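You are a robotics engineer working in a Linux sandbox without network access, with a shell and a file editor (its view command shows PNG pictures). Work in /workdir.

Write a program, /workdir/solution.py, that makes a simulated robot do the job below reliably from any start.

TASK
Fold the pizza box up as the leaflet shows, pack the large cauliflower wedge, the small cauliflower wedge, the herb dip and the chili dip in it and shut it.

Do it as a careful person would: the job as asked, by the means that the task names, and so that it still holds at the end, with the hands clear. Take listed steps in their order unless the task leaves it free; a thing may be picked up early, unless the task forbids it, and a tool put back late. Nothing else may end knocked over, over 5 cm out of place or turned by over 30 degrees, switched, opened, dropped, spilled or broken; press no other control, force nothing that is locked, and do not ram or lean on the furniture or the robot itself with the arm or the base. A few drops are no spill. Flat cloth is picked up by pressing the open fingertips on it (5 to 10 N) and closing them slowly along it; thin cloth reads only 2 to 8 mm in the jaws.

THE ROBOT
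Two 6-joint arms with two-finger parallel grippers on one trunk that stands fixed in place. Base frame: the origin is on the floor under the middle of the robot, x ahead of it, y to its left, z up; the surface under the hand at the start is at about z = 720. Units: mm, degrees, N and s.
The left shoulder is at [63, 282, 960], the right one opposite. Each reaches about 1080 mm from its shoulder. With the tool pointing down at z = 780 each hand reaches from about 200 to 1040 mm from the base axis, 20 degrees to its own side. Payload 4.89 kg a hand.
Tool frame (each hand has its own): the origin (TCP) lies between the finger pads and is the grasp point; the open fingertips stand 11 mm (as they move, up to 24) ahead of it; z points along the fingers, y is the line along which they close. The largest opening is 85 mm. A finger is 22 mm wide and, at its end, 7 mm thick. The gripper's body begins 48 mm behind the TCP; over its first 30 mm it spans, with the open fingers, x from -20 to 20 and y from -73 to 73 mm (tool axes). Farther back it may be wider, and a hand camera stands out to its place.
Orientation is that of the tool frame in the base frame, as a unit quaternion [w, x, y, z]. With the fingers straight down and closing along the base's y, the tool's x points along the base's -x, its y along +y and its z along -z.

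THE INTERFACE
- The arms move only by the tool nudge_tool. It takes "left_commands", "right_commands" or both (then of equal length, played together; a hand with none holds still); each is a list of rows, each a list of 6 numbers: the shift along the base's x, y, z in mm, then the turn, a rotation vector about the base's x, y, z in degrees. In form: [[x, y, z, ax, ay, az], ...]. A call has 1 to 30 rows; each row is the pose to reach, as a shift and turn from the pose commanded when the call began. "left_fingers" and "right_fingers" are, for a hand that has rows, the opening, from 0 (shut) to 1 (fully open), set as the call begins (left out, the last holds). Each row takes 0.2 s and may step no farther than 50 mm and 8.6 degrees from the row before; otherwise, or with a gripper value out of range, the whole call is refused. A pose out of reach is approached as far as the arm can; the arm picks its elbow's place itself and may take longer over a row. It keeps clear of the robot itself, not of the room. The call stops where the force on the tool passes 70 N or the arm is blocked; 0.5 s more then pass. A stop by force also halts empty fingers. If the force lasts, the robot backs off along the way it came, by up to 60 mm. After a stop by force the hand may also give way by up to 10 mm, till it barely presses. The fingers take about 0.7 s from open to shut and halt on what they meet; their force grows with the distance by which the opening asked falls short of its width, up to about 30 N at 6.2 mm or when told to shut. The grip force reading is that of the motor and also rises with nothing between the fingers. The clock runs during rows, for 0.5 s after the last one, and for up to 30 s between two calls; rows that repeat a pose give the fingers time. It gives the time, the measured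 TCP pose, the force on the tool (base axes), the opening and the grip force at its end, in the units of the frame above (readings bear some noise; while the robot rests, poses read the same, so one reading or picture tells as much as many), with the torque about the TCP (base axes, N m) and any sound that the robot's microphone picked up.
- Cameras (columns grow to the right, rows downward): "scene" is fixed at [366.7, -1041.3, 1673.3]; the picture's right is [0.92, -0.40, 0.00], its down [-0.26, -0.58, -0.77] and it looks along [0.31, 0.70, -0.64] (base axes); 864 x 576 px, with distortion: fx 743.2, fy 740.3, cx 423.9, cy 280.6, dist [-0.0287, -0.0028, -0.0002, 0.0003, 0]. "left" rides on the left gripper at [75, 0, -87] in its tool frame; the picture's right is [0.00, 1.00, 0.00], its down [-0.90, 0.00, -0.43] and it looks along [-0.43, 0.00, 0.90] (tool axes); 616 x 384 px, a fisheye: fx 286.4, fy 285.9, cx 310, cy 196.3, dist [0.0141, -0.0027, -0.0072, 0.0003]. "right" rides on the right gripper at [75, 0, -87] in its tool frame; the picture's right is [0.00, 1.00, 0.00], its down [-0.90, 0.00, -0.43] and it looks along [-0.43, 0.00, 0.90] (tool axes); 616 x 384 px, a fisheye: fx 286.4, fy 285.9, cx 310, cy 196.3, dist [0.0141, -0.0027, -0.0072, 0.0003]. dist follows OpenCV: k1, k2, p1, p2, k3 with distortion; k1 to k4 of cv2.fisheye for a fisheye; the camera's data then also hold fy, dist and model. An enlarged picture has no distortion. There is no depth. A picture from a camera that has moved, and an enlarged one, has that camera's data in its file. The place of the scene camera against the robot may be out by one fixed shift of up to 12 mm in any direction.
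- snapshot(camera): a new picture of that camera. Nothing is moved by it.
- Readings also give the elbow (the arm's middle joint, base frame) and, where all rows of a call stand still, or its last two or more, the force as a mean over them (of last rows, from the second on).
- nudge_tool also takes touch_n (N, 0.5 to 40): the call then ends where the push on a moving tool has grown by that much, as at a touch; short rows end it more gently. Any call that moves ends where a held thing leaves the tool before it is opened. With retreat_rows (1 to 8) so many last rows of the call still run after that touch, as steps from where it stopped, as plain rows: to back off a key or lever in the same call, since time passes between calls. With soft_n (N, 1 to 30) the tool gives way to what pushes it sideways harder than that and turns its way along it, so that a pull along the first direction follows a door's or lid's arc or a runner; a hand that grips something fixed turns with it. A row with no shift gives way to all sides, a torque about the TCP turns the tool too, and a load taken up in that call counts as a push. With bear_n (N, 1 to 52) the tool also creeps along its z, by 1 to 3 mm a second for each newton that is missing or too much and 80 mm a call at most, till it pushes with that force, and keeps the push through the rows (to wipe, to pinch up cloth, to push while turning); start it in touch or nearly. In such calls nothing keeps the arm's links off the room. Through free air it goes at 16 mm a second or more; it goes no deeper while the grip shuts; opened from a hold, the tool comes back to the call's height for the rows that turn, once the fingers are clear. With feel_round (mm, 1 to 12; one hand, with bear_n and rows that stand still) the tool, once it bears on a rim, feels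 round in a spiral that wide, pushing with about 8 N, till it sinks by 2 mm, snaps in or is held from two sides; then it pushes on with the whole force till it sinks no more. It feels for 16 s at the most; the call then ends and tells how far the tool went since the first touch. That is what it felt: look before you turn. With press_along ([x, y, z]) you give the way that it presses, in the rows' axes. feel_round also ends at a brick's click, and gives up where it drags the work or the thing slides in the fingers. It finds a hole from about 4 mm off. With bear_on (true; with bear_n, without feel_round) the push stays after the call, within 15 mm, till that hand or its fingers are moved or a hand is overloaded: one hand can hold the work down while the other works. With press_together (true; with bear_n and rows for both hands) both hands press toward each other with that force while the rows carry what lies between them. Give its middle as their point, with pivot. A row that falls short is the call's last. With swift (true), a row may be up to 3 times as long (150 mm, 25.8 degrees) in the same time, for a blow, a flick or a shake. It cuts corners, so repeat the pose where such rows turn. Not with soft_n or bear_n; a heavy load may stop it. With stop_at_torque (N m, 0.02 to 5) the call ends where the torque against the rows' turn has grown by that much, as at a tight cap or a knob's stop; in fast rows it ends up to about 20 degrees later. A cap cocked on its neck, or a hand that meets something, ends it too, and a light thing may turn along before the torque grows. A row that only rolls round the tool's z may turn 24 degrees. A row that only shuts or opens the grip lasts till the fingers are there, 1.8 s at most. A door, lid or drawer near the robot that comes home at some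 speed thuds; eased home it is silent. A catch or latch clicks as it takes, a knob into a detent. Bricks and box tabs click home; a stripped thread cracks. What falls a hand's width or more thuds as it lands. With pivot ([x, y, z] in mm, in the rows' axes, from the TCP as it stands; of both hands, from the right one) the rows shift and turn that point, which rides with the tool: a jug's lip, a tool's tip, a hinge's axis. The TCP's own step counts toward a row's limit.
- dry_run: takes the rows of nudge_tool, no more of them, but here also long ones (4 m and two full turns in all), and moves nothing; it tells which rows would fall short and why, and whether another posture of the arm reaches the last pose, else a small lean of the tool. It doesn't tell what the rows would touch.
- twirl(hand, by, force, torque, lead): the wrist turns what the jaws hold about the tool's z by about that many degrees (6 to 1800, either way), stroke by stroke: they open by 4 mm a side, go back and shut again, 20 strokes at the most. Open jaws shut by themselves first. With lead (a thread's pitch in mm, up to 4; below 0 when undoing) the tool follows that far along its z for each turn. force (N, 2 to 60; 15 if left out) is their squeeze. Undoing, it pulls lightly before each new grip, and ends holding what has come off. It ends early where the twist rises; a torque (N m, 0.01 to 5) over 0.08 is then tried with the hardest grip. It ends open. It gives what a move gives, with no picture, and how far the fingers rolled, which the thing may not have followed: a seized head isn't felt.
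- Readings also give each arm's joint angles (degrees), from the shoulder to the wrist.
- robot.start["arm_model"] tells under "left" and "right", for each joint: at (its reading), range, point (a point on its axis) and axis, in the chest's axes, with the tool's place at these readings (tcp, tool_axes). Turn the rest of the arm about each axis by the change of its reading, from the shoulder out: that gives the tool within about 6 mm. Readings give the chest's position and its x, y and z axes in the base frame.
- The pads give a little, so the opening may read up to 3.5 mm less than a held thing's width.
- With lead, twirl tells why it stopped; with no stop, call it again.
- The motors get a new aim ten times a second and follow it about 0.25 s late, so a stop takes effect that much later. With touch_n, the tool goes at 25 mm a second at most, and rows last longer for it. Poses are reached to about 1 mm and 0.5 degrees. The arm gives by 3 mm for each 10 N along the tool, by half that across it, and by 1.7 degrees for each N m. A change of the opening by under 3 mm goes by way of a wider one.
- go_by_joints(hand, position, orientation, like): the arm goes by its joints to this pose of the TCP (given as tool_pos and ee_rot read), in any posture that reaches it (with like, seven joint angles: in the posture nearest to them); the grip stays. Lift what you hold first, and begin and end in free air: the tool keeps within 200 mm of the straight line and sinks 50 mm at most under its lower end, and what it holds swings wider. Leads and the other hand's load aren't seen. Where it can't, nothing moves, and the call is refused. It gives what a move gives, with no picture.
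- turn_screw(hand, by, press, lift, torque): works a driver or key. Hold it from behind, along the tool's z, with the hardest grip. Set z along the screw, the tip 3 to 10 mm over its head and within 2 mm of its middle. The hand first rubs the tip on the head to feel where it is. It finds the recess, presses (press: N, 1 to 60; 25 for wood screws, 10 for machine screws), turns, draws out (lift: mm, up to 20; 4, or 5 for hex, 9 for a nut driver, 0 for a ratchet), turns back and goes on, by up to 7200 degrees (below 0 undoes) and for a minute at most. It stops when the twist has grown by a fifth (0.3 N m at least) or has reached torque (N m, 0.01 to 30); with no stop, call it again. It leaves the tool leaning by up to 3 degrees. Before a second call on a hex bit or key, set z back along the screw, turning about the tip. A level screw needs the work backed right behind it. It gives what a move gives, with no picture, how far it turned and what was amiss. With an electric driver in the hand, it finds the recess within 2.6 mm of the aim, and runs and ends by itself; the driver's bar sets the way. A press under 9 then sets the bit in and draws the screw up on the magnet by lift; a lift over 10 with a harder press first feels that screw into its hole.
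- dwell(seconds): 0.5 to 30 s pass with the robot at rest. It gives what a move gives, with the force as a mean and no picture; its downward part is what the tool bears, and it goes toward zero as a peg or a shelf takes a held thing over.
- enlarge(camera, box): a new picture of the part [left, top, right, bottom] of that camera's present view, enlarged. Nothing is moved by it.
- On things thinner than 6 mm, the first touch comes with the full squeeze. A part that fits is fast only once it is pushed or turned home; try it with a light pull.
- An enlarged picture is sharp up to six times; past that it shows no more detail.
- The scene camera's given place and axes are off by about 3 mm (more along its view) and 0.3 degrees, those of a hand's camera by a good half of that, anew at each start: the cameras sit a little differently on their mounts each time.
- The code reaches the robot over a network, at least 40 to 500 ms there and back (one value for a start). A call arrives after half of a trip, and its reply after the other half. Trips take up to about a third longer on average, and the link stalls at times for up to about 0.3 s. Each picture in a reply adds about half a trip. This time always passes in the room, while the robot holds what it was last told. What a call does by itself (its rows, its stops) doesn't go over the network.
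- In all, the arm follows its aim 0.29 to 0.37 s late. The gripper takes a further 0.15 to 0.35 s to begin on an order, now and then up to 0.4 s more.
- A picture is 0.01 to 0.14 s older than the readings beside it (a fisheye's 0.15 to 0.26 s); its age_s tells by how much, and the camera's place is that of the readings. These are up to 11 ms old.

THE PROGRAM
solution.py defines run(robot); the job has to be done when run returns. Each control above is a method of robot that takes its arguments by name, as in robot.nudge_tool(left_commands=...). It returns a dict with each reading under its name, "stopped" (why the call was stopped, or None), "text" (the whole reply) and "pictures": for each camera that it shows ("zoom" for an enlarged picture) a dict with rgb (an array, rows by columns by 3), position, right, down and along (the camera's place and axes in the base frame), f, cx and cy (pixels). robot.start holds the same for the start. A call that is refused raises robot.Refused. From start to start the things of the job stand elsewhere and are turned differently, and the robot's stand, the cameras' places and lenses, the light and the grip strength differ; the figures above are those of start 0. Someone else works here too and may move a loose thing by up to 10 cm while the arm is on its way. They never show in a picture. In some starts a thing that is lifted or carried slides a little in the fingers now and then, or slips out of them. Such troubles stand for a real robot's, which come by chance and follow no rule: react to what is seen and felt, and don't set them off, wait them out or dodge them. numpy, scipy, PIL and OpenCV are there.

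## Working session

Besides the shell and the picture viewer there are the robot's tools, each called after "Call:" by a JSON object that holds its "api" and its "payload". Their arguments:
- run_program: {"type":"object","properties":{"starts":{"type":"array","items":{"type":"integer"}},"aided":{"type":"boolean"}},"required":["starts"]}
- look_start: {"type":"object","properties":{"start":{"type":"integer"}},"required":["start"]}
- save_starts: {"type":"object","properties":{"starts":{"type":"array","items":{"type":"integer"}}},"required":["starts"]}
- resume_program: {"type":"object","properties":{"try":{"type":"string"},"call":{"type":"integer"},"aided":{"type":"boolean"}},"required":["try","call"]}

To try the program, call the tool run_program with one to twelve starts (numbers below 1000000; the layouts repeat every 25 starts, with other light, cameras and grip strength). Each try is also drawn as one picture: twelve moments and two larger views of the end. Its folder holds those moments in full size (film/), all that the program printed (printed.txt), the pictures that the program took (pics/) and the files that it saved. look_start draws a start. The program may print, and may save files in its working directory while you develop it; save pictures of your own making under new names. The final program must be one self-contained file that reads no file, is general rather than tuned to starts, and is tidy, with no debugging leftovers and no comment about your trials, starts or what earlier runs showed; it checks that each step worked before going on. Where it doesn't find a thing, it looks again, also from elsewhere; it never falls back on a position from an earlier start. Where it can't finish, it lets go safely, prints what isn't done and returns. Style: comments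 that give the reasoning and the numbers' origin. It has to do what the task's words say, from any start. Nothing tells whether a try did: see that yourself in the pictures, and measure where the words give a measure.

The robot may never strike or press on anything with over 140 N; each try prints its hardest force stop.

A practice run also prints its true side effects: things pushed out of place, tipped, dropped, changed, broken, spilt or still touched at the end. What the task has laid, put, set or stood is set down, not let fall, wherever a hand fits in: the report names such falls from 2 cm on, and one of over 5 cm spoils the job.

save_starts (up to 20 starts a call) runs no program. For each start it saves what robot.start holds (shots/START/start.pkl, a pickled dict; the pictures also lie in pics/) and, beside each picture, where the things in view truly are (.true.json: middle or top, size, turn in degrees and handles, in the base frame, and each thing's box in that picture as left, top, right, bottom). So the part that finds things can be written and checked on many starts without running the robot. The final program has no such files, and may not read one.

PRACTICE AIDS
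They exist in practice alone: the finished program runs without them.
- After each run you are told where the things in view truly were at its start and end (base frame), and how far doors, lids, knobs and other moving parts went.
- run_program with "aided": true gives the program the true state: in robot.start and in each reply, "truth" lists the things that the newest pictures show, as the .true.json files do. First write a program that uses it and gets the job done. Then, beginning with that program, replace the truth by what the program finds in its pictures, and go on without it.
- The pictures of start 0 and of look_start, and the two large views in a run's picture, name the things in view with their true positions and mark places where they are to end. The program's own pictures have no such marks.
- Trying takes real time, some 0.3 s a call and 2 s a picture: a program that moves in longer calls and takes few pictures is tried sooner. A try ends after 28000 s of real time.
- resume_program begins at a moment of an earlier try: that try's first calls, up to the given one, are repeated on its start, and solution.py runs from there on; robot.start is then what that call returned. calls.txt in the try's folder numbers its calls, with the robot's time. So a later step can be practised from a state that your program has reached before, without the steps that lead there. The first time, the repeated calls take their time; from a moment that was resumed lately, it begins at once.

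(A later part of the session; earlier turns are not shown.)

Call:
{"api": "run_program", "payload": {"starts": [3,4,5,6,7,9,10,11], "aided": true}}

```text
start 3: the program ran to its end; ended at 831 s after 331 calls; force stops 0; side effects: none; picture: runs/052_start3/film.png
truly, at the start (base frame, mm): pizza box middle [728.0, -89.0, 721.0], turned 177.0 degrees; large cauliflower wedge middle [822.0, 237.0, 734.0], turned -94.0 degrees; pizza box inside top [728.0, -91.0, 723.0], turned 177.0 degrees; small cauliflower wedge middle [910.0, 229.0, 734.0], turned 86.0 degrees; herb dip middle [730.0, 283.0, 734.0], turned -94.0 degrees; chili dip middle [724.0, 201.0, 734.0], turned -94.0 degrees; door lever middle [489.0, 622.0, 1021.0], turned to -0.0 degrees (shut 0.0, open 40.0); pizza box right back ear middle [593.0, -215.0, 721.0], turned to 0.0 degrees (shut 90.0, open 0.0); pizza box right side middle [599.0, -83.0, 721.0], turned to -0.0 degrees (shut 90.0, open 0.0); pizza box right lid wing middle [597.0, -350.0, 721.0], turned to 0.0 degrees (shut 90.0, open 0.0); pizza box back wall middle [722.0, -223.0, 721.0], turned to -0.0 degrees (shut 90.0, open 0.0); pizza box lid middle [716.0, -352.0, 721.0], turned to 0.0 degrees (shut 90.0, open 0.0); pizza box right front ear middle [606.0, 50.0, 721.0], turned to -0.0 degrees (shut 90.0, open 0.0); pizza box left back ear middle [851.0, -227.0, 721.0], turned to 0.0 degrees (shut 90.0, open 0.0); door middle [200.0, 622.0, 999.0], turned to 0.0 degrees (shut 0.0, open 100.0); pizza box lid flap middle [710.0, -476.0, 721.0], turned to 0.0 degrees (shut 90.0, open 0.0)
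truly, at the end (base frame, mm): pizza box wall top middle [703.0, -11.0, 776.0], turned to 94.3 degrees (shut 90.0, open 0.0); pizza box lid flap middle [703.0, -20.0, 752.0], turned to 87.1 degrees (shut 90.0, open 0.0); pizza box front wall middle [703.0, -8.0, 749.0], turned to 89.5 degrees (shut 90.0, open 0.0); pizza box inner wall middle [703.0, -15.0, 749.0], turned to 84.9 degrees (shut 90.0, open 0.0); pizza box back wall middle [704.0, -223.0, 749.0], turned to 87.7 degrees (shut 90.0, open 0.0); pizza box lid middle [704.0, -122.0, 776.0], turned to 92.7 degrees (shut 90.0, open 0.0); pizza box left lid wing middle [799.0, -118.0, 754.0], turned to 94.1 degrees (shut 90.0, open 0.0); pizza box left side middle [805.0, -115.0, 749.0], turned to 89.7 degrees (shut 90.0, open 0.0); pizza box right lid wing middle [608.0, -119.0, 754.0], turned to 94.0 degrees (shut 90.0, open 0.0); pizza box right side middle [602.0, -115.0, 749.0], turned to 89.7 degrees (shut 90.0, open 0.0); small sheet pan middle [817.0, 236.0, 725.0], turned -94.0 degrees; pizza box leaflet middle [1159.0, -93.0, 853.0], turned -94.0 degrees
truly, parts that move: door lever turns from 0 (shut) to 40 (open) degrees: -0 at the start, -0 to -0 on the way, -0 at the end; pizza box right back ear turns from 90 (shut) to 0 (open) degrees: 0 at the start, -27.9 to 146.5 on the way, 89.5 at the end; pizza box right side turns from 90 (shut) to 0 (open) degrees: -0 at the start, -0 to 146.9 on the way, 89.7 at the end; pizza box right lid wing turns from 90 (shut) to 0 (open) degrees: 0 at the start, 0 to 159.2 on the way, 94 at the end; pizza box back wall turns from 90 (shut) to 0 (open) degrees: -0 at the start, -1.7 to 90.5 on the way, 87.7 at the end; pizza box lid turns from 90 (shut) to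 0 (open) degrees: 0 at the start, -0.2 to 92.7 on the way, 92.7 at the end; pizza box right front ear turns from 90 (shut) to 0 (open) degrees: -0 at the start, -27.9 to 147.1 on the way, 89.6 at the end; pizza box left back ear turns from 90 (shut) to 0 (open) degrees: 0 at the start, -27.9 to 146.4 on the way, 89.5 at the end
ok

start 4: the program ran to its end; ended at 824 s after 360 calls; force stops 0; side effects: none; picture: runs/052_start4/film.png
truly, at the start (base frame, mm): pizza box middle [739.0, -22.0, 721.0], turned -175.0 degrees; large cauliflower wedge middle [879.0, 301.0, 734.0], turned 70.0 degrees; pizza box inside top [739.0, -24.0, 723.0], turned -175.0 degrees; small cauliflower wedge middle [797.0, 332.0, 734.0], turned -110.0 degrees; herb dip middle [955.0, 231.0, 734.0], turned 70.0 degrees; chili dip middle [983.0, 309.0, 734.0], turned 70.0 degrees; door lever middle [489.0, 672.0, 1021.0], turned to -0.0 degrees (shut 0.0, open 40.0); pizza box right back ear middle [622.0, -166.0, 721.0], turned to 0.0 degrees (shut 90.0, open 0.0); pizza box right side middle [610.0, -34.0, 721.0], turned to 0.0 degrees (shut 90.0, open 0.0); pizza box right lid wing middle [645.0, -299.0, 721.0], turned to 0.0 degrees (shut 90.0, open 0.0); pizza box back wall middle [751.0, -156.0, 721.0], turned to -0.0 degrees (shut 90.0, open 0.0); pizza box inner wall middle [721.0, 172.0, 721.0], turned to 0.0 degrees (shut 90.0, open 0.0); pizza box right front ear middle [598.0, 98.0, 721.0], turned to -0.0 degrees (shut 90.0, open 0.0); pizza box lid middle [763.0, -285.0, 721.0], turned to 0.0 degrees (shut 90.0, open 0.0); pizza box wall top middle [724.0, 142.0, 721.0], turned to -0.0 degrees (shut 90.0, open 0.0); pizza box front wall middle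 [726.0, 111.0, 721.0], turned to -0.0 degrees (shut 90.0, open 0.0)
truly, at the end (base frame, mm): pizza box inside top [708.0, -72.0, 723.0], turned -179.0 degrees; pizza box wall top middle [706.0, 33.0, 776.0], turned to 94.3 degrees (shut 90.0, open 0.0); pizza box front wall middle [706.0, 37.0, 749.0], turned to 89.5 degrees (shut 90.0, open 0.0); pizza box lid flap middle [707.0, 25.0, 751.0], turned to 86.8 degrees (shut 90.0, open 0.0); pizza box inner wall middle [707.0, 30.0, 749.0], turned to 84.9 degrees (shut 90.0, open 0.0); pizza box back wall middle [709.0, -178.0, 749.0], turned to 87.8 degrees (shut 90.0, open 0.0); pizza box lid middle [708.0, -77.0, 775.0], turned to 93.0 degrees (shut 90.0, open 0.0); pizza box left lid wing middle [803.0, -73.0, 753.0], turned to 94.0 degrees (shut 90.0, open 0.0); pizza box left side middle [809.0, -69.0, 749.0], turned to 89.7 degrees (shut 90.0, open 0.0); pizza box right lid wing middle [611.0, -75.0, 753.0], turned to 91.7 degrees (shut 90.0, open 0.0); pizza box right side middle [606.0, -71.0, 749.0], turned to 89.7 degrees (shut 90.0, open 0.0); small sheet pan middle [884.0, 300.0, 725.0], turned 70.0 degrees; pizza box leaflet middle [1106.0, -167.0, 853.0], turned -78.0 degrees
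truly, parts that move: door lever turns from 0 (shut) to 40 (open) degrees: -0 at the start, -0 to -0 on the way, -0 at the end; pizza box right back ear turns from 90 (shut) to 0 (open) degrees: 0 at the start, -27.9 to 146.1 on the way, 89.5 at the end; pizza box right side turns from 90 (shut) to 0 (open) degrees: 0 at the start, 0 to 146.8 on the way, 89.7 at the end; pizza box right lid wing turns from 90 (shut) to 0 (open) degrees: 0 at the start, 0 to 156.1 on the way, 91.7 at the end; pizza box back wall turns from 90 (shut) to 0 (open) degrees: -0 at the start, -1.8 to 90.5 on the way, 87.8 at the end; pizza box inner wall turns from 90 (shut) to 0 (open) degrees: 0 at the start, 0 to 105.5 on the way, 84.9 at the end; pizza box right front ear turns from 90 (shut) to 0 (open) degrees: -0 at the start, -27.9 to 149.5 on the way, 89.6 at the end; pizza box lid turns from 90 (shut) to 0 (open) degrees: 0 at the start, -0.1 to 93 on the way, 93 at the end
Could not pack the herb dip: it is not in the fingers.
ok

start 5: the program ran to its end; ended at 888 s after 357 calls; force stops 0; side effects: none; picture: runs/052_start5/film.png
truly, at the start (base frame, mm): pizza box middle [741.0, -101.0, 721.0], turned -176.0 degrees; large cauliflower wedge middle [821.0, 223.0, 734.0], turned -95.0 degrees; pizza box inside top [741.0, -103.0, 723.0], turned -176.0 degrees; small cauliflower wedge middle [909.0, 215.0, 734.0], turned 85.0 degrees; herb dip middle [730.0, 271.0, 734.0], turned -95.0 degrees; chili dip middle [723.0, 189.0, 734.0], turned -95.0 degrees; pizza box right side middle [612.0, -109.0, 721.0], turned to 0.0 degrees (shut 90.0, open 0.0); door lever middle [489.0, 622.0, 1021.0], turned to -0.0 degrees (shut 0.0, open 40.0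); pizza box right back ear middle [621.0, -242.0, 721.0], turned to 0.0 degrees (shut 90.0, open 0.0); pizza box right front ear middle [604.0, 23.0, 721.0], turned to -0.0 degrees (shut 90.0, open 0.0); pizza box back wall middle [750.0, -235.0, 721.0], turned to -0.0 degrees (shut 90.0, open 0.0); pizza box front wall middle [733.0, 33.0, 721.0], turned to -0.0 degrees (shut 90.0, open 0.0); pizza box wall top middle [731.0, 64.0, 721.0], turned to -0.0 degrees (shut 90.0, open 0.0); pizza box right lid wing middle [639.0, -375.0, 721.0], turned to 0.0 degrees (shut 90.0, open 0.0); pizza box inner wall middle [729.0, 94.0, 721.0], turned to 0.0 degrees (shut 90.0, open 0.0); small sheet pan middle [816.0, 223.0, 725.0], turned -95.0 degrees
truly, at the end (base frame, mm): pizza box wall top middle [705.0, -29.0, 776.0], turned to 94.3 degrees (shut 90.0, open 0.0); pizza box lid flap middle [706.0, -37.0, 752.0], turned to 87.2 degrees (shut 90.0, open 0.0); pizza box front wall middle [705.0, -25.0, 749.0], turned to 89.5 degrees (shut 90.0, open 0.0); pizza box inner wall middle [705.0, -33.0, 749.0], turned to 84.9 degrees (shut 90.0, open 0.0); pizza box back wall middle [708.0, -240.0, 749.0], turned to 87.7 degrees (shut 90.0, open 0.0); pizza box lid middle [707.0, -139.0, 776.0], turned to 92.6 degrees (shut 90.0, open 0.0); pizza box left side middle [808.0, -131.0, 749.0], turned to 89.7 degrees (shut 90.0, open 0.0); pizza box right lid wing middle [611.0, -137.0, 754.0], turned to 92.2 degrees (shut 90.0, open 0.0); pizza box right side middle [605.0, -133.0, 749.0], turned to 89.7 degrees (shut 90.0, open 0.0); small sheet pan middle [816.0, 223.0, 725.0], turned -95.0 degrees; pizza box leaflet middle [1088.0, -280.0, 853.0], turned -100.0 degrees
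truly, parts that move: pizza box right side turns from 90 (shut) to 0 (open) degrees: 0 at the start, 0 to 146.7 on the way, 89.7 at the end; door lever turns from 0 (shut) to 40 (open) degrees: -0 at the start, -0 to -0 on the way, -0 at the end; pizza box right back ear turns from 90 (shut) to 0 (open) degrees: 0 at the start, -27.9 to 146.4 on the way, 89.5 at the end; pizza box right front ear turns from 90 (shut) to 0 (open) degrees: -0 at the start, -27.9 to 148.6 on the way, 89.6 at the end; pizza box back wall turns from 90 (shut) to 0 (open) degrees: -0 at the start, -1.1 to 90.5 on the way, 87.7 at the end; pizza box front wall turns from 90 (shut) to 0 (open) degrees: -0 at the start, -0 to 90.5 on the way, 89.5 at the end; pizza box wall top turns from 90 (shut) to 0 (open) degrees: -0 at the start, -0 to 97.8 on the way, 94.3 at the end; pizza box right lid wing turns from 90 (shut) to 0 (open) degrees: 0 at the start, 0 to 156.6 on the way, 92.2 at the end
Could not pack the large cauliflower wedge: it is not in the fingers.
Could not pack the large cauliflower wedge: it is not in the fingers.
Could not pack the large cauliflower wedge: it is not in the fingers.
ok

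start 6: the program ran to its end; ended at 746 s after 325 calls; force stops 0; side effects: none; picture: runs/052_start6/film.png
truly, at the start (base frame, mm): pizza box middle [736.0, -89.0, 721.0], turned 173.0 degrees; large cauliflower wedge middle [830.0, 229.0, 734.0], turned -89.0 degrees; pizza box inside top [736.0, -91.0, 723.0], turned 173.0 degrees; small cauliflower wedge middle [918.0, 229.0, 734.0], turned 91.0 degrees; herb dip middle [734.0, 267.0, 734.0], turned -89.0 degrees; chili dip middle [736.0, 185.0, 734.0], turned -89.0 degrees; pizza box back wall middle [720.0, -223.0, 721.0], turned to -0.0 degrees (shut 90.0, open 0.0); pizza box lid middle [705.0, -351.0, 721.0], turned to 0.0 degrees (shut 90.0, open 0.0); pizza box left back ear middle [848.0, -236.0, 721.0], turned to 0.0 degrees (shut 90.0, open 0.0); pizza box right back ear middle [592.0, -206.0, 721.0], turned to 0.0 degrees (shut 90.0, open 0.0); pizza box left lid wing middle [823.0, -368.0, 721.0], turned to 0.0 degrees (shut 90.0, open 0.0); pizza box right lid wing middle [586.0, -341.0, 721.0], turned to 0.0 degrees (shut 90.0, open 0.0); pizza box left side middle [864.0, -104.0, 721.0], turned to 0.0 degrees (shut 90.0, open 0.0); pizza box right side middle [607.0, -74.0, 721.0], turned to -0.0 degrees (shut 90.0, open 0.0); pizza box lid flap middle [690.0, -474.0, 721.0], turned to 0.0 degrees (shut 90.0, open 0.0); pizza box right front ear middle [623.0, 57.0, 721.0], turned to -0.0 degrees (shut 90.0, open 0.0)
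truly, at the end (base frame, mm): pizza box inside top [712.0, -119.0, 723.0], turned 179.0 degrees; pizza box wall top middle [713.0, -14.0, 776.0], turned to 94.4 degrees (shut 90.0, open 0.0); pizza box lid flap middle [713.0, -22.0, 751.0], turned to 86.9 degrees (shut 90.0, open 0.0); pizza box front wall middle [713.0, -11.0, 749.0], turned to 89.5 degrees (shut 90.0, open 0.0); pizza box inner wall middle [713.0, -18.0, 749.0], turned to 84.9 degrees (shut 90.0, open 0.0); pizza box back wall middle [710.0, -225.0, 749.0], turned to 87.8 degrees (shut 90.0, open 0.0); pizza box lid middle [712.0, -125.0, 775.0], turned to 92.9 degrees (shut 90.0, open 0.0); pizza box left side middle [813.0, -119.0, 749.0], turned to 89.7 degrees (shut 90.0, open 0.0); pizza box right lid wing middle [616.0, -120.0, 753.0], turned to 93.8 degrees (shut 90.0, open 0.0); pizza box right side middle [610.0, -116.0, 749.0], turned to 89.7 degrees (shut 90.0, open 0.0); small sheet pan middle [825.0, 228.0, 725.0], turned -89.0 degrees; pizza box leaflet middle [1114.0, -197.0, 853.0], turned -93.0 degrees
truly, parts that move: pizza box back wall turns from 90 (shut) to 0 (open) degrees: -0 at the start, -1.1 to 90.5 on the way, 87.8 at the end; pizza box lid turns from 90 (shut) to 0 (open) degrees: 0 at the start, -0.2 to 92.9 on the way, 92.9 at the end; pizza box left back ear turns from 90 (shut) to 0 (open) degrees: 0 at the start, -33.2 to 146.4 on the way, 89.5 at the end; pizza box right back ear turns from 90 (shut) to 0 (open) degrees: 0 at the start, -35.7 to 145.1 on the way, 89.5 at the end; pizza box left lid wing turns from 90 (shut) to 0 (open) degrees: 0 at the start, 0 to 160.7 on the way, 94.4 at the end; pizza box right lid wing turns from 90 (shut) to 0 (open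) degrees: 0 at the start, 0 to 159.3 on the way, 93.8 at the end; pizza box left side turns from 90 (shut) to 0 (open) degrees: 0 at the start, 0 to 148.2 on the way, 89.7 at the end; pizza box right side turns from 90 (shut) to 0 (open) degrees: -0 at the start, -0 to 148.7 on the way, 89.7 at the end
ok

start 7: the program ran to its end; ended at 272 s after 111 calls; force stops 0; side effects: none; picture: runs/052_start7/film.png
truly, at the start (base frame, mm): pizza box middle [800.0, -81.0, 721.0], turned 164.0 degrees; large cauliflower wedge middle [888.0, 281.0, 734.0], turned -76.0 degrees; pizza box inside top [799.0, -83.0, 723.0], turned 164.0 degrees; small cauliflower wedge middle [974.0, 300.0, 734.0], turned 104.0 degrees; herb dip middle [786.0, 297.0, 734.0], turned -76.0 degrees; chili dip middle [805.0, 217.0, 734.0], turned -76.0 degrees; door lever middle [539.0, 622.0, 1021.0], turned to -0.0 degrees (shut 0.0, open 40.0); pizza box back wall middle [764.0, -211.0, 721.0], turned to -0.0 degrees (shut 90.0, open 0.0); pizza box right back ear middle [640.0, -175.0, 721.0], turned to 0.0 degrees (shut 90.0, open 0.0); pizza box lid middle [729.0, -335.0, 721.0], turned to 0.0 degrees (shut 90.0, open 0.0); pizza box right lid wing middle [613.0, -307.0, 721.0], turned to 0.0 degrees (shut 90.0, open 0.0); pizza box right side middle [675.0, -47.0, 721.0], turned to 0.0 degrees (shut 90.0, open 0.0); pizza box left back ear middle [888.0, -244.0, 721.0], turned to 0.0 degrees (shut 90.0, open 0.0); pizza box left lid wing middle [843.0, -371.0, 721.0], turned to 0.0 degrees (shut 90.0, open 0.0); pizza box lid flap middle [696.0, -455.0, 721.0], turned to 0.0 degrees (shut 90.0, open 0.0); door middle [250.0, 622.0, 999.0], turned to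 0.0 degrees (shut 0.0, open 100.0)
truly, at the end (base frame, mm): pizza box middle [726.0, -114.0, 721.0], turned 179.0 degrees; large cauliflower wedge middle [888.0, 281.0, 734.0], turned -76.0 degrees; pizza box inside top [726.0, -115.0, 723.0], turned 179.0 degrees; small cauliflower wedge middle [974.0, 300.0, 734.0], turned 104.0 degrees; herb dip middle [786.0, 297.0, 734.0], turned -76.0 degrees; chili dip middle [805.0, 217.0, 734.0], turned -76.0 degrees; pizza box left front ear middle [837.0, 16.0, 749.0], turned to -12.4 degrees (shut 90.0, open 0.0); pizza box left back ear middle [798.0, -221.0, 750.0], turned to 84.9 degrees (shut 90.0, open 0.0); pizza box right back ear middle [650.0, -219.0, 751.0], turned to 84.3 degrees (shut 90.0, open 0.0); pizza box left side middle [829.0, -115.0, 749.0], turned to 87.0 degrees (shut 90.0, open 0.0); pizza box back wall middle [724.0, -248.0, 721.0], turned to 0.0 degrees (shut 90.0, open 0.0); pizza box right side middle [622.0, -112.0, 749.0], turned to 86.6 degrees (shut 90.0, open 0.0); pizza box front wall middle [728.0, 20.0, 722.0], turned to 0.0 degrees (shut 90.0, open 0.0); pizza box wall top middle [728.0, 51.0, 722.0], turned to -0.0 degrees (shut 90.0, open 0.0); pizza box inner wall middle [729.0, 82.0, 722.0], turned to -0.0 degrees (shut 90.0, open 0.0); pizza box right front ear middle [653.0, -8.0, 751.0], turned to 86.2 degrees (shut 90.0, open 0.0)
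truly, parts that move: door lever turns from 0 (shut) to 40 (open) degrees: -0 at the start, -0 to -0 on the way, -0 at the end; pizza box back wall turns from 90 (shut) to 0 (open) degrees: -0 at the start, -0 to 0.2 on the way, 0 at the end; pizza box right back ear turns from 90 (shut) to 0 (open) degrees: 0 at the start, -27.8 to 143.6 on the way, 84.3 at the end; pizza box lid turns from 90 (shut) to 0 (open) degrees: 0 at the start, -0.1 to 0 on the way, -0.1 at the end; pizza box right lid wing turns from 90 (shut) to 0 (open) degrees: 0 at the start, 0 to 0.1 on the way, 0.1 at the end; pizza box right side turns from 90 (shut) to 0 (open) degrees: 0 at the start, 0 to 146.3 on the way, 86.6 at the end; pizza box left back ear turns from 90 (shut) to 0 (open) degrees: 0 at the start, -27.9 to 144.7 on the way, 84.9 at the end; pizza box left lid wing turns from 90 (shut) to 0 (open) degrees: 0 at the start, 0 to 0.2 on the way, 0.1 at the end
Could not fold the ears in: a pose is out of reach.
Could not fold the ears in: a pose is out of reach.
FAILED fold the ears in

start 9: the program ran to its end; ended at 714 s after 328 calls; force stops 0; side effects: none; picture: runs/052_start9/film.png
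truly, at the start (base frame, mm): pizza box middle [789.0, -66.0, 721.0], turned 180.0 degrees; large cauliflower wedge middle [777.0, 268.0, 734.0], turned -93.0 degrees; pizza box inside top [789.0, -67.0, 723.0], turned 180.0 degrees; small cauliflower wedge middle [864.0, 261.0, 734.0], turned 87.0 degrees; herb dip middle [684.0, 312.0, 734.0], turned -93.0 degrees; chili dip middle [680.0, 230.0, 734.0], turned -93.0 degrees; small sheet pan middle [772.0, 267.0, 725.0], turned -93.0 degrees; pizza box right back ear middle [660.0, -198.0, 721.0], turned to 0.0 degrees (shut 90.0, open 0.0); door lever middle [489.0, 672.0, 1021.0], turned to -0.0 degrees (shut 0.0, open 40.0); pizza box right side middle [660.0, -66.0, 721.0], turned to 0.0 degrees (shut 90.0, open 0.0); pizza box right lid wing middle [670.0, -333.0, 721.0], turned to 0.0 degrees (shut 90.0, open 0.0); pizza box right front ear middle [660.0, 67.0, 721.0], turned to -0.0 degrees (shut 90.0, open 0.0); pizza box inner wall middle [789.0, 130.0, 721.0], turned to 0.0 degrees (shut 90.0, open 0.0); pizza box back wall middle [789.0, -200.0, 721.0], turned to -0.0 degrees (shut 90.0, open 0.0); pizza box wall top middle [789.0, 100.0, 721.0], turned to -0.0 degrees (shut 90.0, open 0.0); pizza box lid middle [789.0, -329.0, 721.0], turned to 0.0 degrees (shut 90.0, open 0.0)
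truly, at the end (base frame, mm): pizza box wall top middle [709.0, 7.0, 776.0], turned to 94.4 degrees (shut 90.0, open 0.0); pizza box lid flap middle [709.0, -1.0, 751.0], turned to 87.0 degrees (shut 90.0, open 0.0); pizza box front wall middle [709.0, 10.0, 749.0], turned to 89.5 degrees (shut 90.0, open 0.0); pizza box inner wall middle [709.0, 3.0, 749.0], turned to 84.8 degrees (shut 90.0, open 0.0); pizza box back wall middle [710.0, -204.0, 749.0], turned to 87.7 degrees (shut 90.0, open 0.0); pizza box lid middle [709.0, -103.0, 776.0], turned to 92.8 degrees (shut 90.0, open 0.0); pizza box left lid wing middle [805.0, -99.0, 754.0], turned to 93.9 degrees (shut 90.0, open 0.0); pizza box left side middle [811.0, -96.0, 749.0], turned to 89.8 degrees (shut 90.0, open 0.0); pizza box right lid wing middle [614.0, -100.0, 754.0], turned to 93.5 degrees (shut 90.0, open 0.0); pizza box right side middle [608.0, -97.0, 749.0], turned to 89.7 degrees (shut 90.0, open 0.0); small sheet pan middle [772.0, 267.0, 725.0], turned -93.0 degrees; pizza box leaflet middle [1166.0, -196.0, 853.0], turned -87.0 degrees
truly, parts that move: pizza box right back ear turns from 90 (shut) to 0 (open) degrees: 0 at the start, -27.9 to 147.6 on the way, 89.5 at the end; door lever turns from 0 (shut) to 40 (open) degrees: -0 at the start, -0 to -0 on the way, -0 at the end; pizza box right side turns from 90 (shut) to 0 (open) degrees: 0 at the start, 0 to 146.7 on the way, 89.7 at the end; pizza box right lid wing turns from 90 (shut) to 0 (open) degrees: 0 at the start, 0 to 159 on the way, 93.5 at the end; pizza box right front ear turns from 90 (shut) to 0 (open) degrees: -0 at the start, -27.9 to 149 on the way, 89.6 at the end; pizza box inner wall turns from 90 (shut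) to 0 (open) degrees: 0 at the start, 0 to 109.3 on the way, 84.8 at the end; pizza box back wall turns from 90 (shut) to 0 (open) degrees: -0 at the start, -1.4 to 90.5 on the way, 87.7 at the end; pizza box wall top turns from 90 (shut) to 0 (open) degrees: -0 at the start, -0 to 98.2 on the way, 94.4 at the end
ok

start 10: the program ran to its end; ended at 784 s after 340 calls; force stops 0; side effects: none; picture: runs/052_start10/film.png
truly, at the start (base frame, mm): pizza box middle [738.0, -92.0, 721.0], turned -170.0 degrees; large cauliflower wedge middle [829.0, 287.0, 734.0], turned -71.0 degrees; pizza box inside top [738.0, -93.0, 723.0], turned -170.0 degrees; small cauliflower wedge middle [913.0, 313.0, 734.0], turned 109.0 degrees; herb dip middle [726.0, 294.0, 734.0], turned -71.0 degrees; chili dip middle [752.0, 216.0, 734.0], turned -71.0 degrees; pizza box right side middle [611.0, -115.0, 721.0], turned to 0.0 degrees (shut 90.0, open 0.0); pizza box right front ear middle [587.0, 15.0, 721.0], turned to -0.0 degrees (shut 90.0, open 0.0); pizza box front wall middle [714.0, 40.0, 721.0], turned to -0.0 degrees (shut 90.0, open 0.0); pizza box right back ear middle [635.0, -246.0, 721.0], turned to 0.0 degrees (shut 90.0, open 0.0); pizza box wall top middle [708.0, 71.0, 721.0], turned to -0.0 degrees (shut 90.0, open 0.0); small sheet pan middle [825.0, 284.0, 725.0], turned -71.0 degrees; pizza box back wall middle [763.0, -224.0, 721.0], turned to -0.0 degrees (shut 90.0, open 0.0); pizza box inner wall middle [703.0, 101.0, 721.0], turned to 0.0 degrees (shut 90.0, open 0.0); pizza box left side middle [865.0, -68.0, 721.0], turned to 0.0 degrees (shut 90.0, open 0.0); pizza box left front ear middle [841.0, 62.0, 721.0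], turned to -0.0 degrees (shut 90.0, open 0.0)
truly, at the end (base frame, mm): pizza box middle [708.0, -124.0, 721.0], turned -180.0 degrees; pizza box wall top middle [708.0, -21.0, 776.0], turned to 93.3 degrees (shut 90.0, open 0.0); pizza box lid flap middle [708.0, -29.0, 753.0], turned to 87.3 degrees (shut 90.0, open 0.0); pizza box front wall middle [708.0, -17.0, 749.0], turned to 89.5 degrees (shut 90.0, open 0.0); pizza box inner wall middle [708.0, -24.0, 749.0], turned to 85.9 degrees (shut 90.0, open 0.0); pizza box back wall middle [708.0, -232.0, 749.0], turned to 87.7 degrees (shut 90.0, open 0.0); pizza box lid middle [708.0, -131.0, 776.0], turned to 92.5 degrees (shut 90.0, open 0.0); pizza box left lid wing middle [804.0, -127.0, 754.0], turned to 93.5 degrees (shut 90.0, open 0.0); pizza box left side middle [810.0, -124.0, 749.0], turned to 89.6 degrees (shut 90.0, open 0.0); pizza box right lid wing middle [613.0, -128.0, 754.0], turned to 93.8 degrees (shut 90.0, open 0.0); pizza box right side middle [607.0, -124.0, 749.0], turned to 89.6 degrees (shut 90.0, open 0.0); small sheet pan middle [825.0, 284.0, 725.0], turned -71.0 degrees; pizza box leaflet middle [1103.0, -150.0, 853.0], turned -77.0 degrees
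truly, parts that move: pizza box right side turns from 90 (shut) to 0 (open) degrees: 0 at the start, 0 to 146 on the way, 89.6 at the end; pizza box right front ear turns from 90 (shut) to 0 (open) degrees: -0 at the start, -27.1 to 148.1 on the way, 89.6 at the end; pizza box front wall turns from 90 (shut) to 0 (open) degrees: -0 at the start, -0 to 90.6 on the way, 89.5 at the end; pizza box right back ear turns from 90 (shut) to 0 (open) degrees: 0 at the start, -27 to 145.9 on the way, 89.5 at the end; pizza box wall top turns from 90 (shut) to 0 (open) degrees: -0 at the start, -0 to 97.3 on the way, 93.3 at the end; pizza box back wall turns from 90 (shut) to 0 (open) degrees: -0 at the start, -1.8 to 90.5 on the way, 87.7 at the end; pizza box inner wall turns from 90 (shut) to 0 (open) degrees: 0 at the start, 0 to 107.6 on the way, 85.9 at the end; pizza box left side turns from 90 (shut) to 0 (open) degrees: 0 at the start, 0 to 146.9 on the way, 89.6 at the end
ok

start 11: the program ran to its end; ended at 717 s after 337 calls; force stops 0; side effects: none; picture: runs/052_start11/film.png
truly, at the start (base frame, mm): pizza box middle [819.0, -53.0, 721.0], turned 169.0 degrees; large cauliflower wedge middle [825.0, 292.0, 734.0], turned -96.0 degrees; pizza box inside top [819.0, -54.0, 723.0], turned 169.0 degrees; small cauliflower wedge middle [912.0, 280.0, 734.0], turned 84.0 degrees; herb dip middle [735.0, 342.0, 734.0], turned -96.0 degrees; chili dip middle [726.0, 261.0, 734.0], turned -96.0 degrees; door lever middle [489.0, 622.0, 1021.0], turned to -0.0 degrees (shut 0.0, open 40.0); pizza box right back ear middle [667.0, -158.0, 721.0], turned to 0.0 degrees (shut 90.0, open 0.0); pizza box right lid wing middle [651.0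, -292.0, 721.0], turned to 0.0 degrees (shut 90.0, open 0.0); pizza box right side middle [692.0, -28.0, 721.0], turned to 0.0 degrees (shut 90.0, open 0.0); pizza box back wall middle [793.0, -184.0, 721.0], turned to -0.0 degrees (shut 90.0, open 0.0); door middle [200.0, 622.0, 999.0], turned to 0.0 degrees (shut 0.0, open 100.0); pizza box lid middle [768.0, -311.0, 721.0], turned to 0.0 degrees (shut 90.0, open 0.0); pizza box right front ear middle [718.0, 102.0, 721.0], turned to -0.0 degrees (shut 90.0, open 0.0); small sheet pan middle [820.0, 291.0, 725.0], turned -96.0 degrees
truly, at the end (base frame, mm): pizza box wall top middle [704.0, 19.0, 776.0], turned to 93.8 degrees (shut 90.0, open 0.0); pizza box lid flap middle [704.0, 10.0, 752.0], turned to 87.1 degrees (shut 90.0, open 0.0); pizza box front wall middle [704.0, 22.0, 749.0], turned to 89.5 degrees (shut 90.0, open 0.0); pizza box inner wall middle [704.0, 15.0, 749.0], turned to 85.4 degrees (shut 90.0, open 0.0); pizza box back wall middle [703.0, -192.0, 749.0], turned to 87.7 degrees (shut 90.0, open 0.0); pizza box lid middle [704.0, -92.0, 776.0], turned to 92.7 degrees (shut 90.0, open 0.0); pizza box left lid wing middle [799.0, -89.0, 754.0], turned to 93.3 degrees (shut 90.0, open 0.0); pizza box left side middle [805.0, -85.0, 749.0], turned to 89.7 degrees (shut 90.0, open 0.0); pizza box right lid wing middle [608.0, -88.0, 754.0], turned to 93.3 degrees (shut 90.0, open 0.0); pizza box right side middle [602.0, -84.0, 749.0], turned to 89.7 degrees (shut 90.0, open 0.0); small sheet pan middle [820.0, 291.0, 725.0], turned -96.0 degrees; pizza box leaflet middle [1106.0, -188.0, 853.0], turned -106.0 degrees
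truly, parts that move: door lever turns from 0 (shut) to 40 (open) degrees: -0 at the start, -0 to -0 on the way, -0 at the end; pizza box right back ear turns from 90 (shut) to 0 (open) degrees: 0 at the start, -27.9 to 145.9 on the way, 89.5 at the end; pizza box right lid wing turns from 90 (shut) to 0 (open) degrees: 0 at the start, 0 to 158.7 on the way, 93.3 at the end; pizza box right side turns from 90 (shut) to 0 (open) degrees: 0 at the start, 0 to 146.7 on the way, 89.7 at the end; pizza box back wall turns from 90 (shut) to 0 (open) degrees: -0 at the start, -1.2 to 90.5 on the way, 87.7 at the end; door turns from 0 (shut) to 100 (open) degrees: 0 at the start, 0 to 0 on the way, 0 at the end; pizza box lid turns from 90 (shut) to 0 (open) degrees: 0 at the start, -0.2 to 92.7 on the way, 92.7 at the end; pizza box right front ear turns from 90 (shut) to 0 (open) degrees: -0 at the start, -27.9 to 147.1 on the way, 89.6 at the end
Could not pack the herb dip: a finger came down on something.
ok
```

```bash
cd /workdir; ls runs | tail -20; wc -l src/*.py
```

```text
043_start8
044_start8
045_start8
046_start8
047_start8
048_start8
049_start8
050_start0
050_start1
050_start2
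050_start3
051_start3
052_start10
052_start11
052_start3
052_start4
052_start5
052_start6
052_start7
052_start9
   52 src/10_base.py
  322 src/20_vision.py
  158 src/30_arms.py
  502 src/40_job.py
  323 src/50_pack.py
 1357 total
```

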